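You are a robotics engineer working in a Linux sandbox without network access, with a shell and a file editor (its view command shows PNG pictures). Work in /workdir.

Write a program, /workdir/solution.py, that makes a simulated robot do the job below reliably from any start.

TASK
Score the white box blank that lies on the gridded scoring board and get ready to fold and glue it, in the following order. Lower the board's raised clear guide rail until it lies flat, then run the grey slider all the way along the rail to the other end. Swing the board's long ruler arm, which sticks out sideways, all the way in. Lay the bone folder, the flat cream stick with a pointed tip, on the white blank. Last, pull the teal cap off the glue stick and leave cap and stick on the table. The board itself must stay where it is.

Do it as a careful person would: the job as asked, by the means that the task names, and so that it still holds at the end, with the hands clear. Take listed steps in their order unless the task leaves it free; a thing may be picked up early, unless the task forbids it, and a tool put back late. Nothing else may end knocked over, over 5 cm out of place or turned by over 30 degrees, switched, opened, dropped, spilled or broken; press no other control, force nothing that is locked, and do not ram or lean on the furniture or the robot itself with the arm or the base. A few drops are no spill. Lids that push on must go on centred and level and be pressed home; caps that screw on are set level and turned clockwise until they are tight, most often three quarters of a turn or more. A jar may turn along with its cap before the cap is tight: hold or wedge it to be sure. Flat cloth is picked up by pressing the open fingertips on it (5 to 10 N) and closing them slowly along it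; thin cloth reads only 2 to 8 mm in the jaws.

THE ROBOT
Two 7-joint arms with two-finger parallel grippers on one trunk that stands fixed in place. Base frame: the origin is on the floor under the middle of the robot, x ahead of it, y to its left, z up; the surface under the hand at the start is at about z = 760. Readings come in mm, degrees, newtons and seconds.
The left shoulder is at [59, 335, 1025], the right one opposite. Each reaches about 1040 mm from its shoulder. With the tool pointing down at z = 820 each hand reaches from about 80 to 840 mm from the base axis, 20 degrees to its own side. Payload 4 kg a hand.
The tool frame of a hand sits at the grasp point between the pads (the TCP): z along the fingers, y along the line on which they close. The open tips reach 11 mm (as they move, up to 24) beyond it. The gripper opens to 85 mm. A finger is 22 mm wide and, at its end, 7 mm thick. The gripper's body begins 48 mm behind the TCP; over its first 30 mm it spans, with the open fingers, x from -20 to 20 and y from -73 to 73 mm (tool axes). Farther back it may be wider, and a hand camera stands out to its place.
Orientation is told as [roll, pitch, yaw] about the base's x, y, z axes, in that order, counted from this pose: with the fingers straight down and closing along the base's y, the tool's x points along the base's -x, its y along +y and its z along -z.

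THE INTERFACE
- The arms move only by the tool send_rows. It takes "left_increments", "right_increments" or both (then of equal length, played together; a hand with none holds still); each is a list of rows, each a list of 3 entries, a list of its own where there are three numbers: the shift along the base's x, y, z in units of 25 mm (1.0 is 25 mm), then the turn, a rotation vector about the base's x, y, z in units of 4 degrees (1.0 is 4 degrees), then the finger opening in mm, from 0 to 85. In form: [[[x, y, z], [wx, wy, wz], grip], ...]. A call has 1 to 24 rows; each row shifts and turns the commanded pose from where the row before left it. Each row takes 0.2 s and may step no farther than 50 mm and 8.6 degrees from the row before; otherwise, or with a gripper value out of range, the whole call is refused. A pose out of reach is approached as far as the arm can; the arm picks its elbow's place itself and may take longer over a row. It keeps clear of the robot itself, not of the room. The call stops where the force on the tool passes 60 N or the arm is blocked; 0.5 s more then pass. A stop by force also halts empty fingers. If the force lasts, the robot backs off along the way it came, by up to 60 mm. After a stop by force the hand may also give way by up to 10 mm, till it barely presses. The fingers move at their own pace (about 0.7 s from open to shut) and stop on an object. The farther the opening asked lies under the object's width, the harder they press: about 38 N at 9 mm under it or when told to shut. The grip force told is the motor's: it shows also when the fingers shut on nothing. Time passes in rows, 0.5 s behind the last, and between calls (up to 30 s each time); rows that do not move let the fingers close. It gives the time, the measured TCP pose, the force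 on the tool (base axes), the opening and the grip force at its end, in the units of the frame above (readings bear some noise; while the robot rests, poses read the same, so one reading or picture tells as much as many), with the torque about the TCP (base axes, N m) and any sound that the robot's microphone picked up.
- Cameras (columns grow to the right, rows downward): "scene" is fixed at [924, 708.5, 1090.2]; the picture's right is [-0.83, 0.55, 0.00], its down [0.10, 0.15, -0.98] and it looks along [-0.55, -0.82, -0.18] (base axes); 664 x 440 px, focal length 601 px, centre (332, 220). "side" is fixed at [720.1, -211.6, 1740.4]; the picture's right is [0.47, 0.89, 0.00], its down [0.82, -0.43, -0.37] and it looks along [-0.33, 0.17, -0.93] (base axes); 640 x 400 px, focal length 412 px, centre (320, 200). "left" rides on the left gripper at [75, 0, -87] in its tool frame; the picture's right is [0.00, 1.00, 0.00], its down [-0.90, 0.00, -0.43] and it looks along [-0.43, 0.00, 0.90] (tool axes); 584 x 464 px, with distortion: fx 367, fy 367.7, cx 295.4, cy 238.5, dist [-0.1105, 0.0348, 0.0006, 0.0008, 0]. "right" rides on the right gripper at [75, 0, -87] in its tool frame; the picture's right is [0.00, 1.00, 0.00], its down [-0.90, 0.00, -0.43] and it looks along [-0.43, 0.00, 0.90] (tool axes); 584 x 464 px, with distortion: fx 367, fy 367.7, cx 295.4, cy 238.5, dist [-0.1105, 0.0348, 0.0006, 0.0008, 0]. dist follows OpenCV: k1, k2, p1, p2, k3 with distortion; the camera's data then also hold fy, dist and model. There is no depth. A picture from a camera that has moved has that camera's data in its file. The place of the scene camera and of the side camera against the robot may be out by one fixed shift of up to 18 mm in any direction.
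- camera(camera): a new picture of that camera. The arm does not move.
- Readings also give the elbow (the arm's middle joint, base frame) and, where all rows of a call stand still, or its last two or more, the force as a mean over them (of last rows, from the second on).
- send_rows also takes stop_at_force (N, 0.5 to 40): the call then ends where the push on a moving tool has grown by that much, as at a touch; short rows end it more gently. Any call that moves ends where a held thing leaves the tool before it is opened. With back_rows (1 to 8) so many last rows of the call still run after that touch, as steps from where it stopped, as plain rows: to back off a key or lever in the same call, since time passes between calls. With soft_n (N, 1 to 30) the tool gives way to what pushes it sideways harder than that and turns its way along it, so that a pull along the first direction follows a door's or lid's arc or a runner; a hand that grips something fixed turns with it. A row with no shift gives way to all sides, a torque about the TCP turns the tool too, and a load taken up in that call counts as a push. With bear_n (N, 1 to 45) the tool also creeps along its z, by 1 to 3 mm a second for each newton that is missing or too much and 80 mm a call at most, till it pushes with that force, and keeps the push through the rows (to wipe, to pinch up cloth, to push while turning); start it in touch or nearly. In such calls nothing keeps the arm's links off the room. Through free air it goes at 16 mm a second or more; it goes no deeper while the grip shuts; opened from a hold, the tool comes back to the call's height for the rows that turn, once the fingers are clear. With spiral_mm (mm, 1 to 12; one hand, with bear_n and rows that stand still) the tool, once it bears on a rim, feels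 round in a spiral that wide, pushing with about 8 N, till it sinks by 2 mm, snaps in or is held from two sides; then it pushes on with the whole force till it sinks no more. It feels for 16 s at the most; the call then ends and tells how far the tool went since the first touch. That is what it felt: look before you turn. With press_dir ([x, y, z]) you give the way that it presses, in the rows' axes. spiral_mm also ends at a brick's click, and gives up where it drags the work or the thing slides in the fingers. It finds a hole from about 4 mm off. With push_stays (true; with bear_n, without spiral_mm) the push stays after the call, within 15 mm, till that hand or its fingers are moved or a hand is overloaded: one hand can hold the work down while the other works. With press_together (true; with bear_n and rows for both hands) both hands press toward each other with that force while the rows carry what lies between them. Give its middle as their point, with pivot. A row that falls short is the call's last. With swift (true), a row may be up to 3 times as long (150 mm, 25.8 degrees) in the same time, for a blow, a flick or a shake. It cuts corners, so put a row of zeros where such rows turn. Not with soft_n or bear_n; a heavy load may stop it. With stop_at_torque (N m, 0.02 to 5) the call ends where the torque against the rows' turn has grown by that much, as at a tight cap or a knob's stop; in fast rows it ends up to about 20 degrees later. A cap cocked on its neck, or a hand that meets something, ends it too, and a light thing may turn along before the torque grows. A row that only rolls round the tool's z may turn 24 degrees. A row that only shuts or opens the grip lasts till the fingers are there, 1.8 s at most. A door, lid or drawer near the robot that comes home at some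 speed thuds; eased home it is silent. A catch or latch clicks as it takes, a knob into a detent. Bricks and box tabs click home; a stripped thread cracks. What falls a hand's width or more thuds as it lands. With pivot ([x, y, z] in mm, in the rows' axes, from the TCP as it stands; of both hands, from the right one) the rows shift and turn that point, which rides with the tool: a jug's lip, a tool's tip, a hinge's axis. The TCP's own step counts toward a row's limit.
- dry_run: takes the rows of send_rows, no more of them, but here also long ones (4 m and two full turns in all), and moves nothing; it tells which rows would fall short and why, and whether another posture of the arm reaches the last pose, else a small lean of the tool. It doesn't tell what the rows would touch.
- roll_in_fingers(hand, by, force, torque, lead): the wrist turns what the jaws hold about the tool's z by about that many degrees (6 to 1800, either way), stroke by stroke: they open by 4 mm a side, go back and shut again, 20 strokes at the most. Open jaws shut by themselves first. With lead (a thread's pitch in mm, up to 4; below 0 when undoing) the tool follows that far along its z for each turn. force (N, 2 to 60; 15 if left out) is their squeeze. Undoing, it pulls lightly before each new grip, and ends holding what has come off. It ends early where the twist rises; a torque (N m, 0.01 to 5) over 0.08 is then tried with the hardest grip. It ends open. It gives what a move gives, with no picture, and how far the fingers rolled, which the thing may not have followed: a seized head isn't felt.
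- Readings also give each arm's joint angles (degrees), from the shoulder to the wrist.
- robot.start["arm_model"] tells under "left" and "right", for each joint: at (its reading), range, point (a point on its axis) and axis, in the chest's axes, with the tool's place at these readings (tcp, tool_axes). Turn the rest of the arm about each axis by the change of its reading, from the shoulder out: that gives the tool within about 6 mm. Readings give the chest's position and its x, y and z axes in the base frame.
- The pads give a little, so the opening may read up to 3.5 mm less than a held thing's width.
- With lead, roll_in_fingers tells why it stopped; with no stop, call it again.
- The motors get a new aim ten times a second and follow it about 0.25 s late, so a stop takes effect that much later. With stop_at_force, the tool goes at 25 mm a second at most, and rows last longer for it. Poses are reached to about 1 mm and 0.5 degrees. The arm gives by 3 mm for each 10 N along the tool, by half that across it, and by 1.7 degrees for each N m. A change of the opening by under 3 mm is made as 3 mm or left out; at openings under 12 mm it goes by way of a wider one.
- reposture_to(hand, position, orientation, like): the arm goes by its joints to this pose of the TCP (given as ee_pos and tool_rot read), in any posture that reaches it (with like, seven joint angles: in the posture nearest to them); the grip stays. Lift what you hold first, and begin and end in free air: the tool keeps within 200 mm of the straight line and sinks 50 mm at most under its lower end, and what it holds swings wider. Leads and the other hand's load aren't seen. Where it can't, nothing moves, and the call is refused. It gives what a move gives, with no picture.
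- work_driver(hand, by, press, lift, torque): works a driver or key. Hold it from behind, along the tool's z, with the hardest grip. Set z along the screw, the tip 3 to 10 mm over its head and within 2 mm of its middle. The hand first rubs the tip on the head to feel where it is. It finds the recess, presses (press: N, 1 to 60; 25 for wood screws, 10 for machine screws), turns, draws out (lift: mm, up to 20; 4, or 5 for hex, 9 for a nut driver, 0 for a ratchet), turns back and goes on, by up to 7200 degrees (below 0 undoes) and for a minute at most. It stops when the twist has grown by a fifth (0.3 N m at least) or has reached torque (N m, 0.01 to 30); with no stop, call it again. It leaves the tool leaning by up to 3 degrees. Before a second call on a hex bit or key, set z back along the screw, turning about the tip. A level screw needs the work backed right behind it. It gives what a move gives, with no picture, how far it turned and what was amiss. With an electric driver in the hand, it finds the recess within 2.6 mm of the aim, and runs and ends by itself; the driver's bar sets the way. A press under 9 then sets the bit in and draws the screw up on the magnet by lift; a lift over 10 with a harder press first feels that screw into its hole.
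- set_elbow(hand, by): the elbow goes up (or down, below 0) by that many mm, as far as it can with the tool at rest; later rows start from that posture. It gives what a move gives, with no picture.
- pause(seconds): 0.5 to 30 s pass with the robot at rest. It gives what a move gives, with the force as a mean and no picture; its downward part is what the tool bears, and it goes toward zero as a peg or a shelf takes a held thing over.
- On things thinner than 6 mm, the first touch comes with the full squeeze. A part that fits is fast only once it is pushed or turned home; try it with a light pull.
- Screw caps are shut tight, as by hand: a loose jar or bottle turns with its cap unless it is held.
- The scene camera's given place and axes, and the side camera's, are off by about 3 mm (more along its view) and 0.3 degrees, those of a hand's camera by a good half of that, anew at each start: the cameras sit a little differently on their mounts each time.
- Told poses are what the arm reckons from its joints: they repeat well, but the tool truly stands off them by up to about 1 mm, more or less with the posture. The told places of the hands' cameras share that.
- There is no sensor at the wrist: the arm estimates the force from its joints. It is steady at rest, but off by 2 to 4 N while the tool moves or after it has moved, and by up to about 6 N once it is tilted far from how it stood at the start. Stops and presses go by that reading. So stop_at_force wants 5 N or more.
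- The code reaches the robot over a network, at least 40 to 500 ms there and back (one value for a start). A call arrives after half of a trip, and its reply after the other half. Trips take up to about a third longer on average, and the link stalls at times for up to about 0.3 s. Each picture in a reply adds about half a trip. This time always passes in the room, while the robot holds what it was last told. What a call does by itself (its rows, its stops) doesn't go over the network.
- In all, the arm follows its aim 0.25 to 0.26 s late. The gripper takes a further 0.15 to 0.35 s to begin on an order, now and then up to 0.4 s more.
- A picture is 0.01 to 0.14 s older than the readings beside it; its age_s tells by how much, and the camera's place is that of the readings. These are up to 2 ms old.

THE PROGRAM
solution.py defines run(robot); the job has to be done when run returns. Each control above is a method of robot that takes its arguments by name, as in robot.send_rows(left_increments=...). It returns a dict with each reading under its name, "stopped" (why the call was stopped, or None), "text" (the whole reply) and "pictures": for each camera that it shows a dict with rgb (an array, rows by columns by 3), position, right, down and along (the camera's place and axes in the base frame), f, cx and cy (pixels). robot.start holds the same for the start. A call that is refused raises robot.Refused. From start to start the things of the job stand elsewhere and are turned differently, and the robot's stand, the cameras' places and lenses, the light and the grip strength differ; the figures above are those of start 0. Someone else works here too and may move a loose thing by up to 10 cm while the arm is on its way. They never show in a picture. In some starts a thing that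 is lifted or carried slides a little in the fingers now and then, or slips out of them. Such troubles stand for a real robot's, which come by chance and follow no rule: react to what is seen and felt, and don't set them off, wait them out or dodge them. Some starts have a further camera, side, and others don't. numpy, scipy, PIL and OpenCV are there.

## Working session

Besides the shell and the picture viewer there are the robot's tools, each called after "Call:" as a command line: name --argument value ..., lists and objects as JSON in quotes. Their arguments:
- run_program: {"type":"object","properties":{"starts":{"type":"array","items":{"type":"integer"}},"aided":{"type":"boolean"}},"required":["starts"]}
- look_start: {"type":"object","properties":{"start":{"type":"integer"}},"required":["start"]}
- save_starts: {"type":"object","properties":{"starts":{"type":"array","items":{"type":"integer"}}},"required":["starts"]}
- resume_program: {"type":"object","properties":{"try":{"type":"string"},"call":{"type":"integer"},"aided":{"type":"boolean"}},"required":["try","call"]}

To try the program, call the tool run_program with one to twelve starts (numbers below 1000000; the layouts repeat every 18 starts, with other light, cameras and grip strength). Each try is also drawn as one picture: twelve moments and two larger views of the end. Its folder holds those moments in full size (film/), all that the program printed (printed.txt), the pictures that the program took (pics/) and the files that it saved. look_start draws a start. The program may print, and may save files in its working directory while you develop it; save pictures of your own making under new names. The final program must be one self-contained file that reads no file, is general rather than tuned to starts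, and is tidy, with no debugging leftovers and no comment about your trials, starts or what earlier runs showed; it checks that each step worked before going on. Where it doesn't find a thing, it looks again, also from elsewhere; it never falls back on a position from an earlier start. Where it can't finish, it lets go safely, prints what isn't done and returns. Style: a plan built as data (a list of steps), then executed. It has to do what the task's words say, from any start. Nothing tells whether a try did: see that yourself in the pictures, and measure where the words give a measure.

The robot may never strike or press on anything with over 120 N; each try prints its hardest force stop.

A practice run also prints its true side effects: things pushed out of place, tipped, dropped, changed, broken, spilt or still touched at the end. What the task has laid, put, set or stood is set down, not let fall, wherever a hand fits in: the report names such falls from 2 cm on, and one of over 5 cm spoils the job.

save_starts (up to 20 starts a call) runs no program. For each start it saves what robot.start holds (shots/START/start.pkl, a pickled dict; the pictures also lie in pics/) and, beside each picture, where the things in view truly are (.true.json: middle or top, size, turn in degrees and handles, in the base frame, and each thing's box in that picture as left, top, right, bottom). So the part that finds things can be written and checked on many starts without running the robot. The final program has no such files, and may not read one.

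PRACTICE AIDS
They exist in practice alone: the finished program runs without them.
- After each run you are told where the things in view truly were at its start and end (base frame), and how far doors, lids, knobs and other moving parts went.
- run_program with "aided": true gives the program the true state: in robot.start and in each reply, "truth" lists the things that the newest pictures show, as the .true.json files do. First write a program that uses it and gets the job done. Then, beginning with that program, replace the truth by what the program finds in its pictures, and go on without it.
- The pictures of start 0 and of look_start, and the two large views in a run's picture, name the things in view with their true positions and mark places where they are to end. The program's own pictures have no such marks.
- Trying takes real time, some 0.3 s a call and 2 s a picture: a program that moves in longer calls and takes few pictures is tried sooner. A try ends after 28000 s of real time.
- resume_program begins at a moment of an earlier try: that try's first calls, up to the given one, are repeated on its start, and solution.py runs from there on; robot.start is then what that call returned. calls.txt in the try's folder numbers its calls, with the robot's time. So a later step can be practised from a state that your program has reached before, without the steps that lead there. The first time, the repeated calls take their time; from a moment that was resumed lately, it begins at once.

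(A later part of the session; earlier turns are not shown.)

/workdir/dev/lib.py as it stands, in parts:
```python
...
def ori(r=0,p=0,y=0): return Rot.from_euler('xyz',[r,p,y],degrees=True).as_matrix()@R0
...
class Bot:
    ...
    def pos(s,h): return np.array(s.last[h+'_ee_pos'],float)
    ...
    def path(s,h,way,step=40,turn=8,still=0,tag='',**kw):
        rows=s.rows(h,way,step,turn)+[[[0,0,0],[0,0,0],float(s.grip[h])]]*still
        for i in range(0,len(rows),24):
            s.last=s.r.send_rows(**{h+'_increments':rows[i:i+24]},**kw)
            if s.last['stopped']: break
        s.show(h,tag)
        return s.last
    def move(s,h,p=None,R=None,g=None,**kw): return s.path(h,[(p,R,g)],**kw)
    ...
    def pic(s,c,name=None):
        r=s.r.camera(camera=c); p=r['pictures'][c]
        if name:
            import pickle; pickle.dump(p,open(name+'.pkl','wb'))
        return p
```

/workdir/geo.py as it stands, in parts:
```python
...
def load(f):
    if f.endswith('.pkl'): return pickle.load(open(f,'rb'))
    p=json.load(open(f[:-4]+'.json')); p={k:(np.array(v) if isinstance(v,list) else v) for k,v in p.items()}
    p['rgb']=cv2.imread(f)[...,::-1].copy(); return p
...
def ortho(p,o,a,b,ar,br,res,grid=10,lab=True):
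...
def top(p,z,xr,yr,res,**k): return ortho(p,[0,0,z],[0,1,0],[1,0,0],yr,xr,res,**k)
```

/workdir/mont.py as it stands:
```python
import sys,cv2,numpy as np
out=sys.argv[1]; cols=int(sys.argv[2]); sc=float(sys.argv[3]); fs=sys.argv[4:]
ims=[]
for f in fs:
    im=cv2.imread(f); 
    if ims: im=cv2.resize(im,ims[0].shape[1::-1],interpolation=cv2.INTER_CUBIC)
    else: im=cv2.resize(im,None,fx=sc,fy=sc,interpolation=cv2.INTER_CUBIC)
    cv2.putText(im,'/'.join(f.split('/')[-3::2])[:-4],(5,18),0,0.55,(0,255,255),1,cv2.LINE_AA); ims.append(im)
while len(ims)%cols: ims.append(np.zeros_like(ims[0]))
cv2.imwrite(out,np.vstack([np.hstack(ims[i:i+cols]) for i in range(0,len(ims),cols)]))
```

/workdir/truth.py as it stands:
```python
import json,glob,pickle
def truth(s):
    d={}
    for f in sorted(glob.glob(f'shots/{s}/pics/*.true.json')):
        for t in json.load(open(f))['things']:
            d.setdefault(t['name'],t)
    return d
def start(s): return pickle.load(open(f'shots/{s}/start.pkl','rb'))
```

View /workdir/v/m.png

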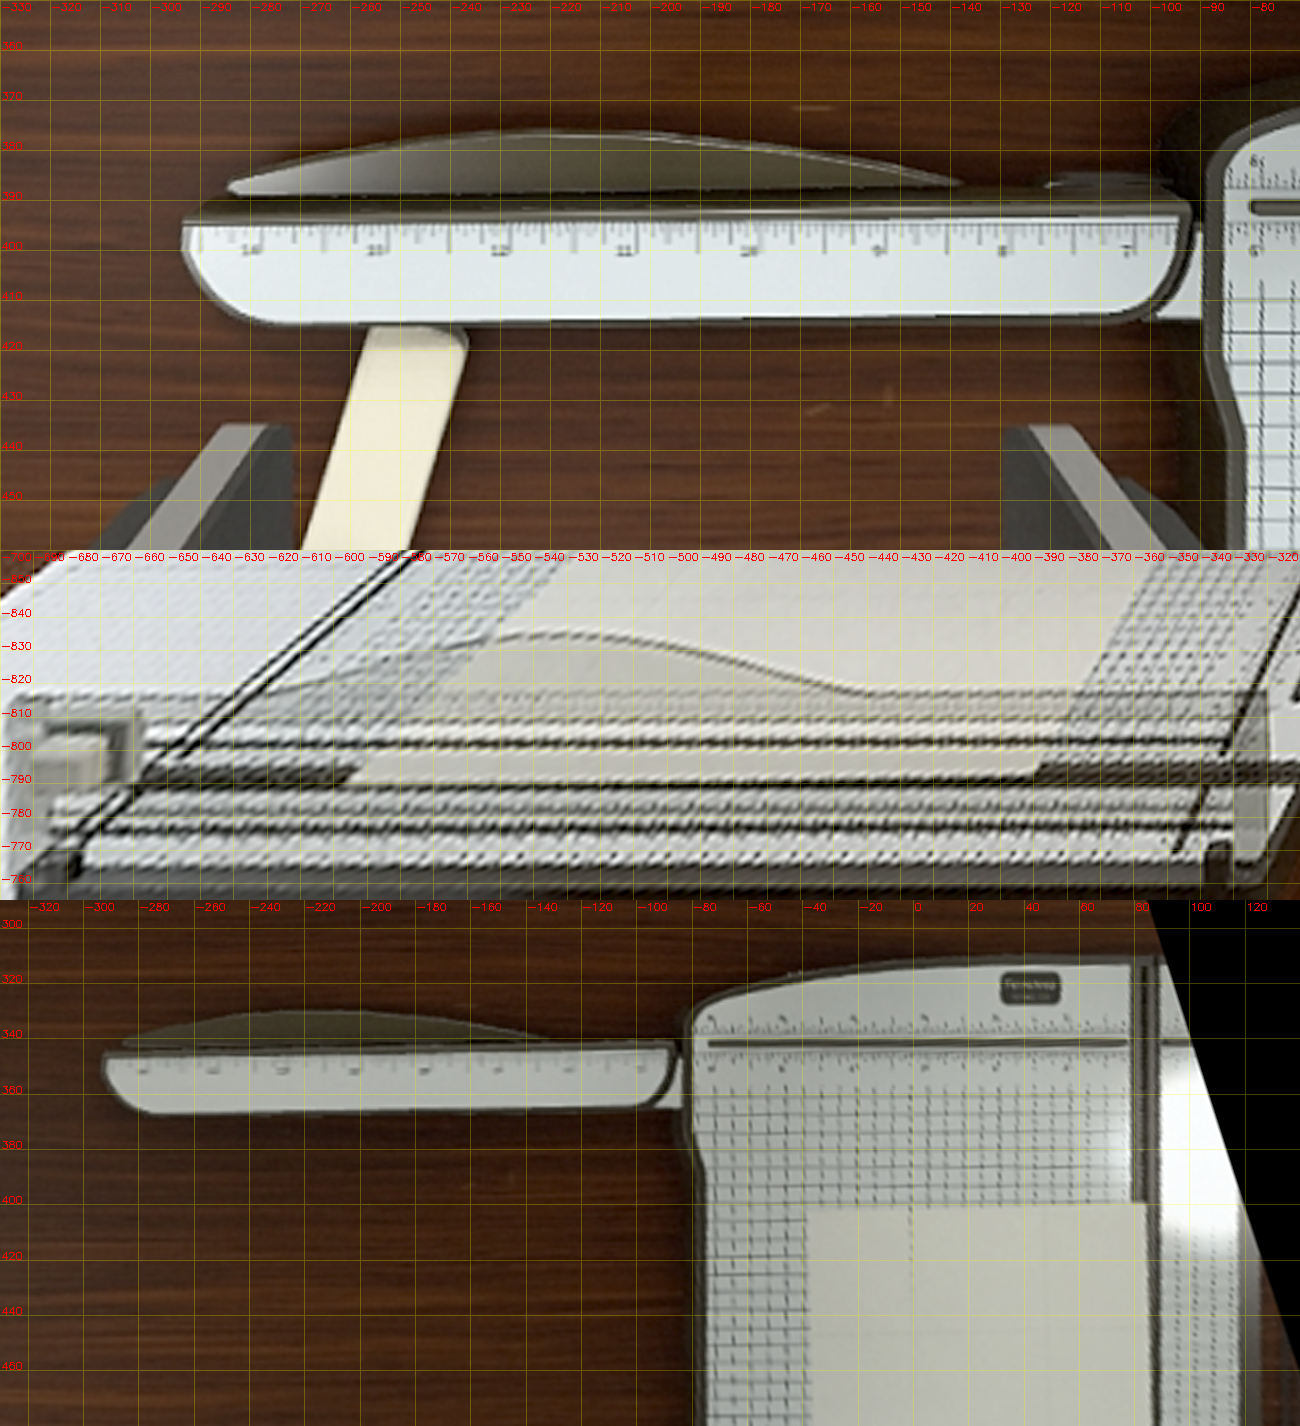

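```bash
cd /workdir; cat >> dev/lib.py <<'E'
def tr(b,*names):
    for t in b.last.get('truth',[]) if not isinstance(b.last.get('truth'),dict) else b.last['truth']['things']:
        if any(n in t['name'] for n in names): print('   truth',t['name'],t['centre'],t.get('now',''),t.get('yaw',''),t.get('tilt',''))
E
cat > dev/e2.py <<'E'
def run(robot):
    b=Bot(robot)
    b.move('left',[573,140,900],ori(0,0,0),0)
    b.move('left',[573,140,862],ori(0,0,0),0,still=2)
    b.pic('left')
    def at(th,r=53):
        a=np.radians(th); return [573,116-r*np.cos(a)+3*np.sin(a)+7,784+r*np.sin(a)+3*np.cos(a)+24]
    for t0,t1 in((100,80),(80,60),(60,40),(40,20),(20,8)):
        b.path('left',[(at(t),None,None) for t in np.arange(t0,t1-.1,-4)],still=2,tag=str(t1),stop_at_force=8)
        b.pic('scene'); tr(b,'rail','board','slider')
    p=b.pos('left')
    b.move('left',p-[0,0,16],step=1.5,stop_at_force=6,tag='press')
    print(b.last['text'])
    b.move('left',still=3)
    b.pic('scene'); tr(b,'rail','board','slider')
    b.move('left',p+[0,0,40],ori())
    b.pic('left','c0'); tr(b,'rail','board','slider')
    b.move('left',[740,77,840],ori(0,-10,0),85); b.pic('left','c1')
    b.move('left',[690,77,825],ori(0,-20,0),85); b.pic('left','c2')
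    b.move('left',[660,77,860],ori(0,0,0),85); b.pic('left','c3')
    b.move('left',[420,77,860],ori(0,0,0),85); b.pic('left','c4')
    b.move('left',[560,30,980],ori(0,0,0),85); b.pic('left','c5')
    b.move('left',[500,250,1000],ori(0,0,0),85)
    b.move('right',[600,-100,900],ori(0,0,0))
    b.move('right',[700,20,840],ori(30,0,0)); b.pic('right','c6')
E
cat dev/lib.py dev/e2.py > solution.py
```

```text
(no output)
```

Call:
run_program --starts '[0]' --aided true

```text
start 0: the program ran to its end; ended at 45 s after 32 calls; force stops 0; side effects: none; picture: runs/003_start0/film.png
truly, at the start (base frame, mm): clear guide rail middle [552.0, 115.0, 813.0], turned to 91.0 degrees (shut 0.0, open 92.0); scoring slider middle [708.0, 120.0, 823.0], slid to 0.0 (shut 0.0, open 305.0); swing-out ruler middle [404.0, -195.0, 773.0], turned to 0.0 degrees (shut 88.0, open 0.0); bone folder middle [494.0, -271.0, 763.0], turned -17.0 degrees; white box blank middle [560.0, 20.0, 779.0], its own corners [[451.0, 78.0, 779.0], [453.0, -43.0, 779.0], [669.0, -38.0, 779.0], [667.0, 82.0, 779.0]], 100% lying open; glue stick middle [485.0, 280.0, 801.0], turned -90.0 degrees; glue stick cap middle [485.0, 280.0, 839.0], turned -90.0 degrees; scoring board middle [550.0, 0.0, 774.0], turned -90.0 degrees; scoring button middle [708.0, 127.0, 822.0], slid to -0.0 (shut 0.0, open 2.0); grid sheet middle [748.0, -49.0, 760.0], its own corners [[608.0, 167.0, 760.0], [608.0, -265.0, 760.0], [888.0, -265.0, 760.0], [888.0, 167.0, 760.0]], 100% lying open
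truly, at the end (base frame, mm): clear guide rail middle [552.0, 87.0, 783.0], turned to -0.0 degrees (shut 0.0, open 92.0); scoring slider middle [708.0, 77.0, 788.0], slid to 0.0 (shut 0.0, open 305.0); swing-out ruler middle [404.0, -195.0, 773.0], turned to 0.0 degrees (shut 88.0, open 0.0); bone folder middle [494.0, -271.0, 763.0], turned -17.0 degrees; white box blank middle [560.0, 20.0, 779.0], its own corners [[451.0, 78.0, 779.0], [453.0, -43.0, 779.0], [669.0, -38.0, 779.0], [667.0, 82.0, 779.0]], 100% lying open; glue stick middle [485.0, 280.0, 801.0], turned -90.0 degrees; scoring button middle [708.0, 77.0, 795.0], slid to -0.0 (shut 0.0, open 2.0); grid sheet middle [748.0, -49.0, 760.0], its own corners [[608.0, 167.0, 760.0], [608.0, -265.0, 760.0], [888.0, -265.0, 760.0], [888.0, 167.0, 760.0]], 100% lying open; glue stick cap middle [485.0, 280.0, 839.0], turned -90.0 degrees; scoring board middle [550.0, 0.0, 774.0], turned -90.0 degrees; orange box blank middle [715.0, 335.0, 760.0], its own corners [[610.0, 401.0, 761.0], [604.0, 280.0, 761.0], [820.0, 269.0, 761.0], [826.0, 389.0, 761.0]], 100% lying open; yellow card strip middle [935.0, 255.0, 760.0], its own corners [[864.0, 272.0, 761.0], [867.0, 227.0, 761.0], [1006.0, 237.0, 761.0], [1003.0, 282.0, 761.0]], 100% lying open; gift box middle [990.0, -150.0, 780.0], turned -86.0 degrees; teaspoon middle [1040.0, 150.0, 767.0], turned -84.0 degrees; folded paper slip middle [767.0, -351.0, 769.0], its own corners [[724.0, -332.0, 762.0], [759.0, -398.0, 762.0], [761.0, -397.0, 763.0], [726.0, -331.0, 763.0]], 52% lying open; folded scrap paper middle [763.0, -362.0, 763.0], its own corners [[704.0, -339.0, 760.0], [756.0, -425.0, 760.0], [756.0, -424.0, 761.0], [705.0, -339.0, 761.0]], 51% lying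 open
truly, parts that move: clear guide rail turns from 0 (shut) to 92 (open) degrees: 91 at the start, 0 to 91 on the way, -0 at the end; scoring slider slides from 0 (shut) to 305 (open) mm: 0 at the start, 0 to 0 on the way, 0 at the end; swing-out ruler turns from 88 (shut) to 0 (open) degrees: 0 at the start, 0 to 0 on the way, 0 at the end; scoring button slides from 0 (shut) to 2 (open) mm: -0 at the start, -0 to -0 on the way, -0 at the end; punch lever turns from 0 (shut) to 8 (open) degrees: -0 at the start, -0 to -0 on the way, -0 at the end
l changed by as much as was asked; the commanded pose now lies on the row's line, as far along as the tool got 
time_s: 22.0
left_ee_pos: [573.4, 70.3, 807.1]
left_tool_rot: [-0.2, -0.2, 0.1]
left_wrist_force: [-1.3, 0.5, 1.0]
left_ft_torque: [-0.15, -0.17, 0.09]
left_opening: 0.0
left_finger_force: 28.1
left_joint angles: [9.5, 54.4, -34.4, 75.6, 32.2, 59.3, 131.1]
left_elbow: [396.0, 279.8, 1273.1]
right_ee_pos: [435.0, -148.5, 1048.0]
right_tool_rot: [0.0, 0.0, 0.0]
right_wrist_force: [0.5, 0.0, -0.7]
right_ft_torque: [-0.04, 0.0, 0.0]
right_opening: 85.3
right_finger_force: 0.0
right_joint angles: [-4.5, 20.2, -42.5, 87.1, 13.8, 78.1, 140.8]
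right_elbow: [201.0, -347.9, 1421.0]
left joints allow a turn about the tool's z of: [60.0, -360.0]
chest position: [-0.0, -0.2, 1024.7]
chest axes: [[1.0, 0.0, 0.0], [0.0, 1.0, 0.0], [0.0, 0.0, 1.0]]
stopped in row 11 (left hand): the force on the tool changed by as much as was asked; the commanded pose now lies on the row's line, as far along as the tool got
 left t 23.6 [573.4, 70.3, 807.2] [-0.2, -0.2, 0.1] F [-1.4, 0.4, 0.9] T [-0.14, -0.17, 0.08] op 0.0 27.7 stop None 
   truth clear guide rail [552.0, 87.0, 783.0] -0.0  
   truth scoring slider [708.0, 77.0, 788.0] 0.0  
   truth scoring board [550.0, 0.0, 774.0]  -90.0 0
 left t 25.5 [571.7, 71.9, 858.1] [-0.1, -0.1, 0.0] F [-1.2, -1.2, 0.6] T [0.08, -0.11, 0.11] op 0.0 20.7 stop None 
   truth clear guide rail [552.0, 87.0, 783.0] -0.0  
   truth scoring slider [708.0, 77.0, 788.0] 0.0  
   truth scoring board [550.0, 0.0, 774.0]  -90.0 0
 left t 27.8 [740.5, 75.9, 840.2] [0.3, -9.5, -0.1] F [-1.0, 0.2, -1.5] T [-0.03, -0.08, 0.22] op 85.3 0.0 stop None 
 left t 29.9 [690.0, 77.8, 825.3] [-0.3, -20.5, 0.2] F [-0.6, 0.2, -0.7] T [0.04, 0.03, 0.13] op 85.3 0.2 stop None 
 left t 32.0 [659.9, 76.4, 859.8] [0.2, 0.0, -0.1] F [-1.5, 0.8, -0.5] T [-0.05, -0.13, 0.14] op 85.3 0.1 stop None 
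 left t 34.8 [419.2, 77.1, 859.4] [-0.1, 0.0, -0.1] F [0.8, 1.0, 0.0] T [-0.24, 0.22, 0.26] op 85.3 0.0 stop None 
 left t 37.1 [560.4, 30.0, 980.2] [-0.1, 0.2, -0.1] F [-2.3, 0.3, -2.3] T [0.05, -0.27, 0.12] op 85.3 0.0 stop None 
 left t 39.7 [499.6, 250.8, 1000.2] [0.0, -0.1, 0.0] F [-0.2, -0.7, -1.3] T [0.21, 0.0, 0.02] op 85.3 0.0 stop None 
 right t 42.5 [599.7, -100.1, 900.9] [0.0, 0.0, 0.0] F [1.2, 0.1, 0.6] T [-0.01, -0.05, -0.07] op 85.3 0.0 stop None 
 right t 44.4 [700.4, 20.1, 840.7] [29.8, 0.2, 0.2] F [0.6, 0.1, -0.6] T [0.05, 0.13, -0.04] op 85.3 0.1 stop None
```

```bash
cd /workdir; R=runs/003_start0; grep -E '^ (left|right)|truth|ound' $R/printed.txt | head -34; python3 -c "
from geo import *
for k in '123456':
    cv2.imwrite(f'v/c{k}.png',load('$R/c'+k+'.pkl')['rgb'][...,::-1])
"; python3 mont.py v/m.png 3 1 v/c[1-6].png
```

```text
 left t 2.3 [573.7, 140.2, 899.3] [0.1, 0.2, 0.0] F [-0.7, 0.8, -2.9] T [-0.21, -0.14, 0.04] op 0.0 20.8 stop None 
 left t 3.7 [572.3, 140.5, 862.7] [-0.2, -0.2, 0.1] F [-1.0, 0.4, -2.2] T [0.02, -0.2, 0.1] op 0.0 20.5 stop None 
   truth clear guide rail [552.0, 110.0, 812.0] 79.7  
   truth scoring slider [708.0, 113.0, 823.0] 0.0  
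   truth scoring board [550.0, 0.0, 774.0]  -90.0 0
   truth clear guide rail [552.0, 102.0, 809.0] 63.4  
   truth scoring slider [708.0, 102.0, 820.0] 0.0  
   truth scoring board [550.0, 0.0, 774.0]  -90.0 0
   truth clear guide rail [552.0, 95.0, 803.0] 45.0  
   truth scoring slider [708.0, 91.0, 814.0] 0.0  
   truth scoring board [550.0, 0.0, 774.0]  -90.0 0
   truth clear guide rail [552.0, 88.0, 790.0] 15.5  
   truth scoring slider [708.0, 80.0, 798.0] 0.0  
   truth scoring board [550.0, 0.0, 774.0]  -90.0 0
   truth clear guide rail [552.0, 87.0, 783.0] -0.0  
   truth scoring slider [708.0, 77.0, 788.0] 0.0  
   truth scoring board [550.0, 0.0, 774.0]  -90.0 0
 left t 23.6 [573.4, 70.3, 807.2] [-0.2, -0.2, 0.1] F [-1.4, 0.4, 0.9] T [-0.14, -0.17, 0.08] op 0.0 27.7 stop None 
   truth clear guide rail [552.0, 87.0, 783.0] -0.0  
   truth scoring slider [708.0, 77.0, 788.0] 0.0  
   truth scoring board [550.0, 0.0, 774.0]  -90.0 0
 left t 25.5 [571.7, 71.9, 858.1] [-0.1, -0.1, 0.0] F [-1.2, -1.2, 0.6] T [0.08, -0.11, 0.11] op 0.0 20.7 stop None 
   truth clear guide rail [552.0, 87.0, 783.0] -0.0  
   truth scoring slider [708.0, 77.0, 788.0] 0.0  
   truth scoring board [550.0, 0.0, 774.0]  -90.0 0
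 left t 27.8 [740.5, 75.9, 840.2] [0.3, -9.5, -0.1] F [-1.0, 0.2, -1.5] T [-0.03, -0.08, 0.22] op 85.3 0.0 stop None 
 left t 29.9 [690.0, 77.8, 825.3] [-0.3, -20.5, 0.2] F [-0.6, 0.2, -0.7] T [0.04, 0.03, 0.13] op 85.3 0.2 stop None 
 left t 32.0 [659.9, 76.4, 859.8] [0.2, 0.0, -0.1] F [-1.5, 0.8, -0.5] T [-0.05, -0.13, 0.14] op 85.3 0.1 stop None 
 left t 34.8 [419.2, 77.1, 859.4] [-0.1, 0.0, -0.1] F [0.8, 1.0, 0.0] T [-0.24, 0.22, 0.26] op 85.3 0.0 stop None 
 left t 37.1 [560.4, 30.0, 980.2] [-0.1, 0.2, -0.1] F [-2.3, 0.3, -2.3] T [0.05, -0.27, 0.12] op 85.3 0.0 stop None 
 left t 39.7 [499.6, 250.8, 1000.2] [0.0, -0.1, 0.0] F [-0.2, -0.7, -1.3] T [0.21, 0.0, 0.02] op 85.3 0.0 stop None 
 right t 42.5 [599.7, -100.1, 900.9] [0.0, 0.0, 0.0] F [1.2, 0.1, 0.6] T [-0.01, -0.05, -0.07] op 85.3 0.0 stop None 
 right t 44.4 [700.4, 20.1, 840.7] [29.8, 0.2, 0.2] F [0.6, 0.1, -0.6] T [0.05, 0.13, -0.04] op 85.3 0.1 stop None 
```

View /workdir/v/m.png

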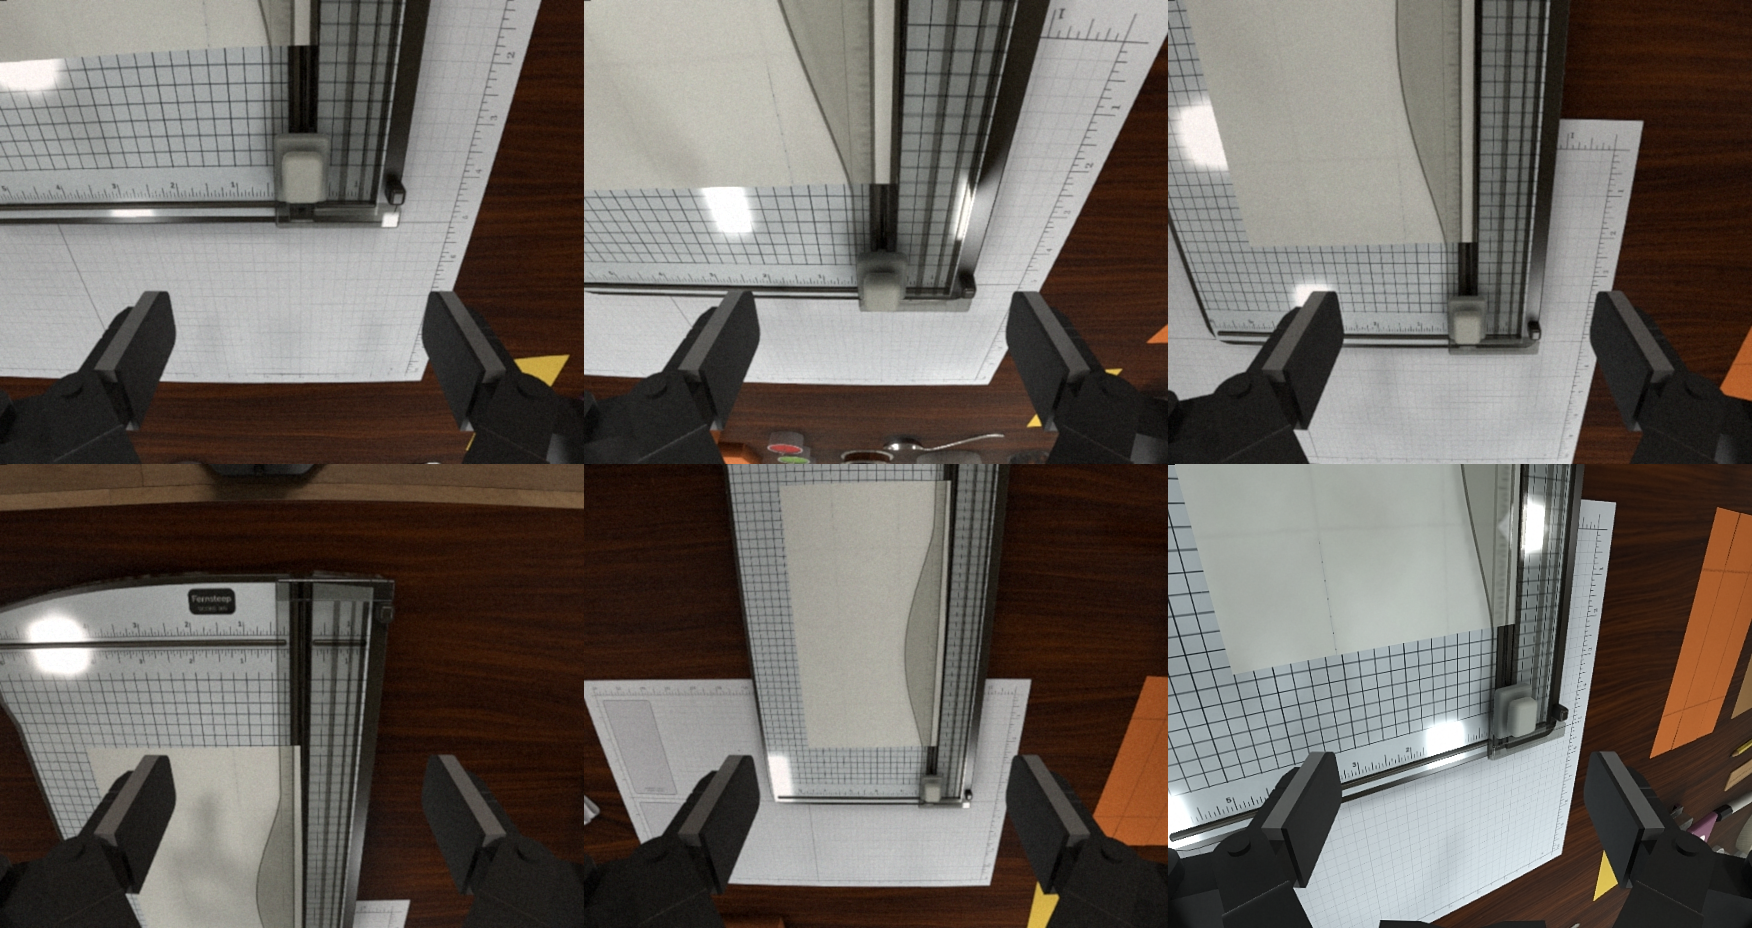

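```bash
cd /workdir; R=runs/003_start0; grep -E '^(80|60|40|20|8|press) ' $R/printed.txt; python3 -c "
from geo import *
R='$R/'
a=top(load(R+'c1.pkl'),791,(670,750),(45,135),0.15)
b=top(load(R+'c1.pkl'),783,(670,750),(45,135),0.15)
c=top(load(R+'c4.pkl'),783,(350,430),(45,135),0.15)
d=top(load(R+'c6.pkl'),791,(670,750),(45,135),0.15)
cv2.imwrite('v/m.png',np.vstack([np.hstack([a,b]),np.hstack([c,d])]))
"
```

```text
80 left t 6.8 [573.1, 116.3, 861.1] [-0.2, -0.2, 0.1] F [-1.9, 0.7, 0.7] T [-0.15, -0.25, 0.25] op 0.0 20.7 stop None 
60 left t 9.8 [572.9, 99.7, 855.0] [-0.2, -0.2, 0.1] F [-0.9, 0.9, -0.7] T [-0.19, -0.13, 0.14] op 0.0 20.6 stop None 
40 left t 12.8 [573.0, 83.7, 844.8] [-0.2, -0.2, 0.1] F [-1.0, 0.2, -2.1] T [-0.05, -0.11, 0.04] op 0.0 20.4 stop None 
20 left t 15.7 [573.4, 74.7, 828.5] [-0.2, -0.2, 0.1] F [-1.5, -0.2, 0.3] T [0.0, -0.15, 0.03] op 0.0 20.4 stop None 
8 left t 18.3 [572.5, 70.9, 818.4] [-0.2, -0.2, 0.1] F [-1.7, 0.4, 0.4] T [0.01, -0.21, 0.06] op 0.0 20.4 stop None 
press left t 22.0 [573.4, 70.3, 807.1] [-0.2, -0.2, 0.1] F [-1.3, 0.5, 1.0] T [-0.15, -0.17, 0.09] op 0.0 28.1 stop stopped in row 11 (left hand): the force on the tool changed by as much as was asked; the commanded pose now lies on the row's line, as far along as the tool got 
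```

View /workdir/v/m.png

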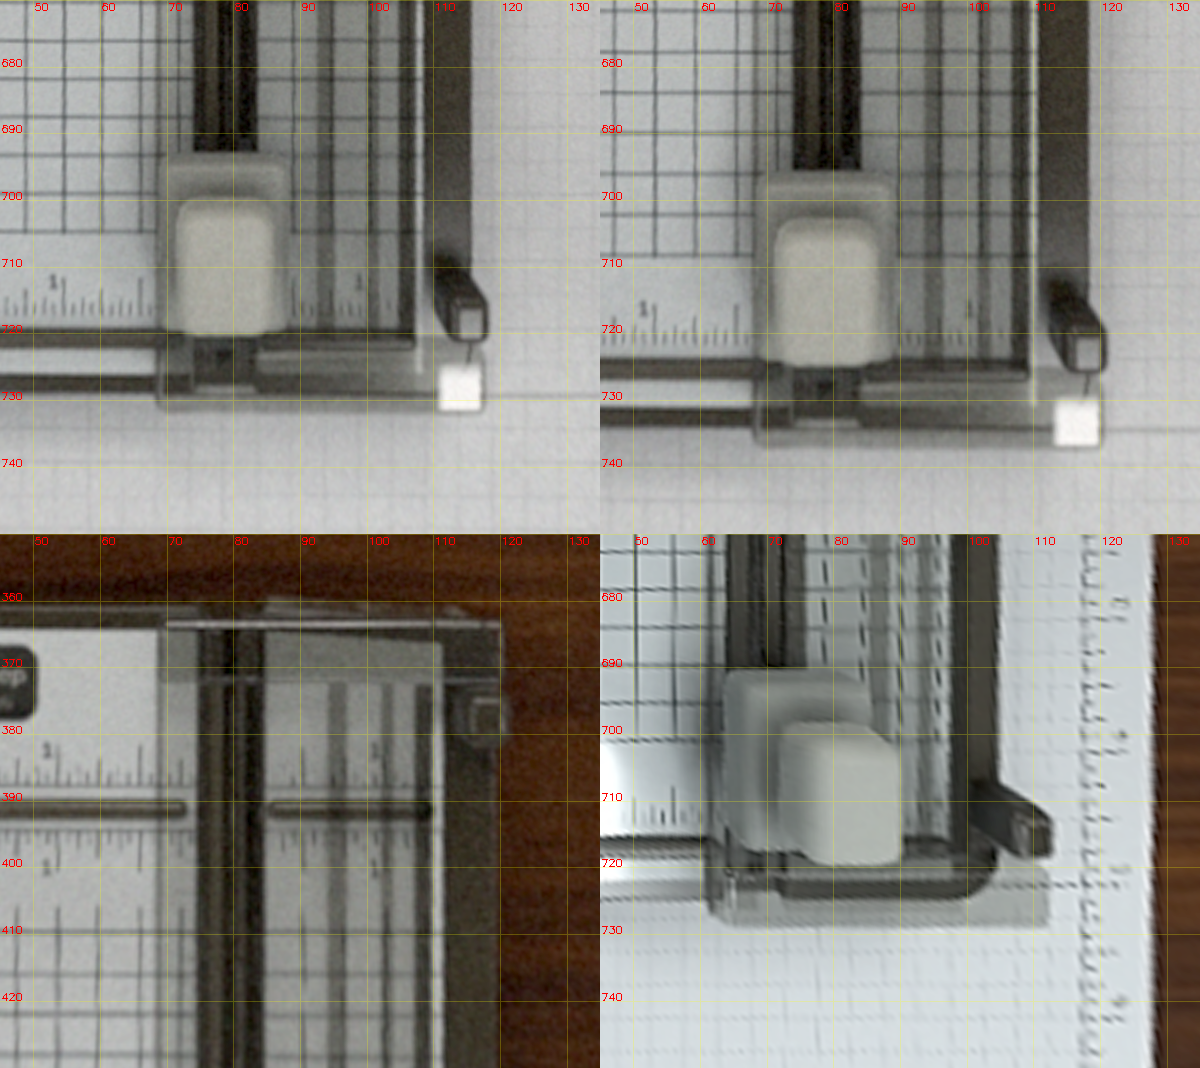

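```bash
cd /workdir; cat runs/003_start0/calls.txt | head -20 | tr '\n' ';'; python3 -c "
from geo import *
from truth import *
ims=[]
for s,h in((7,'right'),(8,'right'),(3,'right'),(3,'left'),(0,'left'),(0,'right')):
    st=start(s); p=st['pictures']['scene']; c=np.array(st[h+'_ee_pos'])
    ims.append(ortho(p,c,[1,0,0],[0,0,-1],(-130,130),(-260,30),0.6,grid=20))
cv2.imwrite('v/m.png',np.vstack([np.hstack(ims[:3]),np.hstack(ims[3:])]))
"
```

```text
1 2.3 s send_rows;2 3.7 s send_rows;3 4.1 s camera;4 6.8 s send_rows;5 7.1 s camera;6 9.8 s send_rows;7 10.1 s camera;8 12.8 s send_rows;9 13.1 s camera;10 15.7 s send_rows;11 16.1 s camera;12 18.3 s send_rows;13 18.6 s camera;14 22.0 s send_rows;15 23.6 s send_rows;16 24.0 s camera;17 25.5 s send_rows;18 25.8 s camera;19 27.8 s send_rows;20 28.2 s camera;
```

View /workdir/v/m.png

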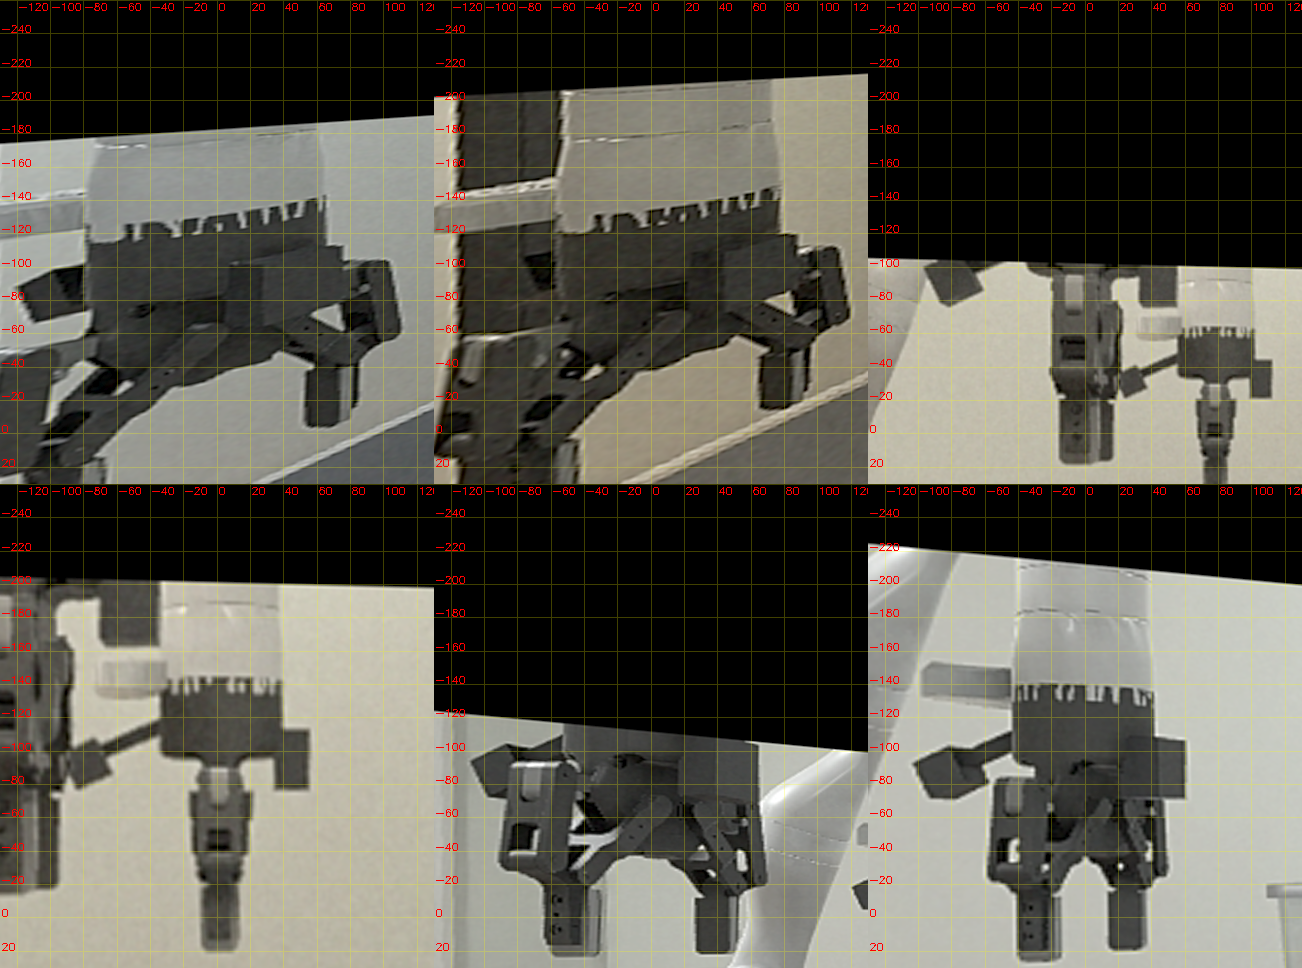

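```bash
cd /workdir; cat > dev/e3.py <<'E'
def run(robot):
    b=Bot(robot); b.grip['left']=0
    R=ori(0,-20,0)
    def tcp(corner): return np.array(corner)-R@[11,0,24]
    b.path('left',[(tcp([735,77,830]),R,0),(tcp([727,77,789.5]),R,0)],still=2,tag='behind')
    b.pic('left','d0'); tr(b,'slider','board','button')
    for x in (710,690,600,500,430):
        b.move('left',tcp([x,77,789.5]),R,step=8,stop_at_force=10,tag=str(x)); b.pic('left'); tr(b,'slider','board','button')
    b.move('left',tcp([405,77,789.5]),R,step=1.5,stop_at_force=5,tag='end'); b.pic('left','d1'); tr(b,'slider','board','button')
    b.path('left',[(b.pos('left')+[5,0,0],None,None),(b.pos('left')+[5,0,60],None,None),([440,77,860],ori(),85)]); b.pic('left','d2'); tr(b,'slider','board','button','blank','rail')
    b.move('left',[450,300,1000],ori())
    # folder
    R=ori(0,0,-17)
    b.move('right',[494,-271,850],R,40); b.pic('right','f0')
    b.move('right',[494,-271,795],R,40,still=2); b.pic('right','f1')
    b.move('right',[494,-271,772],R,40,step=1.5,stop_at_force=5,tag='touch')
    b.move('right',b.pos('right')+[0,0,2.5],still=2)
    b.move('right',g=10,tag='grip'); b.pic('right','f2'); tr(b,'bone')
    b.move('right',b.pos('right')+[0,0,12],step=5); b.pic('right','f3'); tr(b,'bone')
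    b.move('right',[494,-400,b.pos('right')[2]],ori(),step=20); b.pic('right','f4'); tr(b,'bone')
    b.move('right',[494,-400,775],step=1.5,stop_at_force=5,tag='down'); tr(b,'bone')
    b.move('right',g=40); b.move('right',b.pos('right')+[0,0,80]); b.pic('right','f5'); tr(b,'bone')
    # ruler
    piv=np.array([405,-108,0.])
    def at(th,off=28+7,r=115,z=767+24):
        a=np.radians(th); u=np.array([np.sin(a),-np.cos(a),0]); n=np.array([np.cos(a),np.sin(a),0])
        return piv+r*u-off*n+[0,0,z], ori(0,0,-90+th), 0
    b.path('right',[at(0,45,z=850),at(0,45)],still=2,tag='behind'); b.pic('right','r0')
    for t0,t1 in((0,10),(10,30),(30,60),(60,80)):
        b.path('right',[at(t) for t in np.arange(t0,t1+.1,2.5)],stop_at_force=10,tag=str(t1)); b.pic('right'); tr(b,'ruler','board')
    b.path('right',[at(t) for t in np.arange(80.75,94,.75)],stop_at_force=5,tag='end'); b.pic('right','r1'); tr(b,'ruler','board')
    b.path('right',[(b.pos('right')+[0,-10,0],None,None),(b.pos('right')+[0,-10,60],None,None),([520,-100,900],ori(),85)]); b.pic('right','r2'); tr(b,'ruler','board')
E
cat dev/lib.py dev/e3.py > solution.py
```

```text
(no output)
```

Call:
resume_program --try "003_start0" --call 17 --aided true

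```text
start 0: the program ran to its end; ended at 104 s after 47 calls; force stops 0; side effects: none; picture: runs/004_start0/film.png
truly, at the start (base frame, mm): clear guide rail middle [552.0, 115.0, 813.0], turned to 91.0 degrees (shut 0.0, open 92.0); scoring slider middle [708.0, 120.0, 823.0], slid to 0.0 (shut 0.0, open 305.0); swing-out ruler middle [404.0, -195.0, 773.0], turned to 0.0 degrees (shut 88.0, open 0.0); bone folder middle [494.0, -271.0, 763.0], turned -17.0 degrees; white box blank middle [560.0, 20.0, 779.0], its own corners [[451.0, 78.0, 779.0], [453.0, -43.0, 779.0], [669.0, -38.0, 779.0], [667.0, 82.0, 779.0]], 100% lying open; glue stick middle [485.0, 280.0, 801.0], turned -90.0 degrees; glue stick cap middle [485.0, 280.0, 839.0], turned -90.0 degrees; scoring board middle [550.0, 0.0, 774.0], turned -90.0 degrees; scoring button middle [708.0, 127.0, 822.0], slid to -0.0 (shut 0.0, open 2.0); grid sheet middle [748.0, -49.0, 760.0], its own corners [[608.0, 167.0, 760.0], [608.0, -265.0, 760.0], [888.0, -265.0, 760.0], [888.0, 167.0, 760.0]], 100% lying open
truly, at the end (base frame, mm): clear guide rail middle [551.0, 90.0, 783.0], turned to -0.0 degrees (shut 0.0, open 92.0); scoring slider middle [402.0, 80.0, 787.0], slid to 305.0 (shut 0.0, open 305.0); swing-out ruler middle [492.0, -110.0, 773.0], turned to 87.9 degrees (shut 88.0, open 0.0); bone folder middle [494.0, -400.0, 763.0], turned 0.0 degrees; white box blank middle [559.0, 23.0, 779.0], its own corners [[450.0, 80.0, 779.0], [453.0, -40.0, 779.0], [669.0, -35.0, 779.0], [666.0, 86.0, 779.0]], 100% lying open; glue stick middle [485.0, 280.0, 801.0], turned -90.0 degrees; glue stick cap middle [485.0, 280.0, 839.0], turned -90.0 degrees; scoring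 board middle [549.0, 3.0, 774.0], turned -90.0 degrees; scoring button middle [402.0, 80.0, 795.0], slid to -0.0 (shut 0.0, open 2.0); grid sheet middle [748.0, -48.0, 760.0], its own corners [[608.0, 167.0, 760.0], [608.0, -264.0, 760.0], [888.0, -264.0, 760.0], [888.0, 167.0, 760.0]], 100% lying open; orange box blank middle [715.0, 335.0, 760.0], its own corners [[610.0, 401.0, 761.0], [604.0, 280.0, 761.0], [820.0, 269.0, 761.0], [826.0, 389.0, 761.0]], 100% lying open; folded paper slip middle [767.0, -351.0, 769.0], its own corners [[724.0, -332.0, 762.0], [759.0, -398.0, 762.0], [761.0, -397.0, 763.0], [726.0, -331.0, 763.0]], 52% lying open; folded scrap paper middle [763.0, -362.0, 763.0], its own corners [[704.0, -339.0, 760.0], [756.0, -425.0, 760.0], [756.0, -424.0, 761.0], [705.0, -339.0, 761.0]], 51% lying open; paper offcut middle [755.0, -371.0, 760.0], its own corners [[691.0, -366.0, 760.0], [729.0, -430.0, 760.0], [819.0, -376.0, 760.0], [781.0, -312.0, 760.0]], 100% lying open; scored card base middle [710.0, 495.0, 760.0], its own corners [[600.0, 561.0, 761.0], [605.0, 421.0, 761.0], [820.0, 429.0, 761.0], [816.0, 568.0, 761.0]], 100% lying open; pulpboard coaster middle [635.0, -490.0, 761.0], turned -88.0 degrees
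truly, parts that move: clear guide rail turns from 0 (shut) to 92 (open) degrees: 91 at the start, 0 to 91 on the way, -0 at the end; scoring slider slides from 0 (shut) to 305 (open) mm: 0 at the start, 0 to 305 on the way, 305 at the end; swing-out ruler turns from 88 (shut) to 0 (open) degrees: 0 at the start, 0 to 88 on the way, 87.9 at the end; scoring button slides from 0 (shut) to 2 (open) mm: -0 at the start, -0 to -0 on the way, -0 at the end; punch lever turns from 0 (shut) to 8 (open) degrees: -0 at the start, -0 to -0 on the way, -0 at the end; punch ram slides from 0 (shut) to 11 (open) mm: -0 at the start, -0 to -0 on the way, -0 at the end; orange ink pad lid turns from 0 (shut) to 150 (open) degrees: -0 at the start, -0 to -0 on the way, -0 at the end
ow 8 (right hand): the force on the tool changed by as much as was asked; the commanded pose now lies on the row's line, as far along as the tool got 
   truth bone folder [494.0, -400.0, 765.0]  0.0 1
 right t 76.6 [493.9, -400.1, 788.6] [0.1, 0.3, -0.2] F [-0.3, 0.0, -0.5] T [0.0, -0.15, -0.01] op 40.1 0.1 stop None 
 right t 77.8 [494.0, -400.1, 869.9] [0.0, 0.1, -0.2] F [0.8, -0.2, -0.3] T [0.03, 0.0, -0.01] op 40.1 0.0 stop None 
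   truth bone folder [494.0, -400.0, 763.0]  0.0 0
behind right t 82.4 [359.5, -222.3, 789.5] [0.1, 0.2, -89.6] F [0.7, 0.3, 1.0] T [-0.13, 0.01, -0.06] op 0.0 30.2 stop None 
10 right t 85.0 [390.3, -227.1, 791.6] [-0.2, -0.2, -80.0] F [0.9, 0.3, -0.1] T [-0.07, 0.03, -0.07] op 0.0 30.5 stop None 
   truth swing-out ruler [415.0, -195.0, 773.0] 8.0  
   truth scoring board [549.0, 0.0, 774.0]  -90.0 0
   truth pulpboard coaster [635.0, -490.0, 761.0]  -88.0 0
30 right t 88.3 [432.2, -225.2, 790.8] [0.1, 0.1, -60.2] F [-0.2, -0.1, -0.7] T [-0.09, 0.0, -0.1] op 0.0 30.2 stop None 
   truth swing-out ruler [444.0, -186.0, 773.0] 28.1  
   truth scoring board [549.0, 0.0, 774.0]  -90.0 0
   truth pulpboard coaster [635.0, -490.0, 761.0]  -88.0 0
60 right t 92.4 [488.2, -195.8, 791.1] [0.0, 0.2, -30.2] F [1.9, 0.5, -0.8] T [0.05, 0.17, -0.03] op 0.0 30.7 stop None 
   truth swing-out ruler [478.0, -155.0, 773.0] 58.2  
   truth scoring board [549.0, 0.0, 774.0]  -90.0 0
   truth pulpboard coaster [635.0, -490.0, 761.0]  -88.0 0
80 right t 95.6 [512.1, -162.4, 791.2] [0.0, -0.3, -9.7] F [1.2, -0.7, -0.7] T [0.04, 0.08, -0.15] op 0.0 30.4 stop None 
   truth swing-out ruler [490.0, -128.0, 773.0] 77.9  
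   truth scoring board [549.0, 0.0, 774.0]  -90.0 0
   truth pulpboard coaster [635.0, -490.0, 761.0]  -88.0 0
end right t 100.4 [520.6, -141.7, 790.9] [0.0, 0.2, 1.5] F [2.5, -0.1, -0.9] T [0.05, 0.34, -0.23] op 0.0 30.5 stop stopped in row 17 (right hand): the force on the tool changed by as much as was asked; the commanded pose now lies on the row's line, as far along as the tool got 
   truth swing-out ruler [492.0, -110.0, 773.0] 88.0  
   truth scoring board [549.0, 3.0, 774.0]  -90.0 0
   truth pulpboard coaster [635.0, -490.0, 761.0]  -88.0 0
 right t 103.0 [519.8, -100.0, 900.6] [-0.2, -0.2, 0.5] F [0.9, -1.1, -0.2] T [0.13, 0.09, -0.02] op 85.3 0.0 stop None 
   truth swing-out ruler [492.0, -110.0, 773.0] 87.9  
   truth scoring board [549.0, 3.0, 774.0]  -90.0 0
   truth pulpboard coaster [635.0, -490.0, 761.0]  -88.0 0
```

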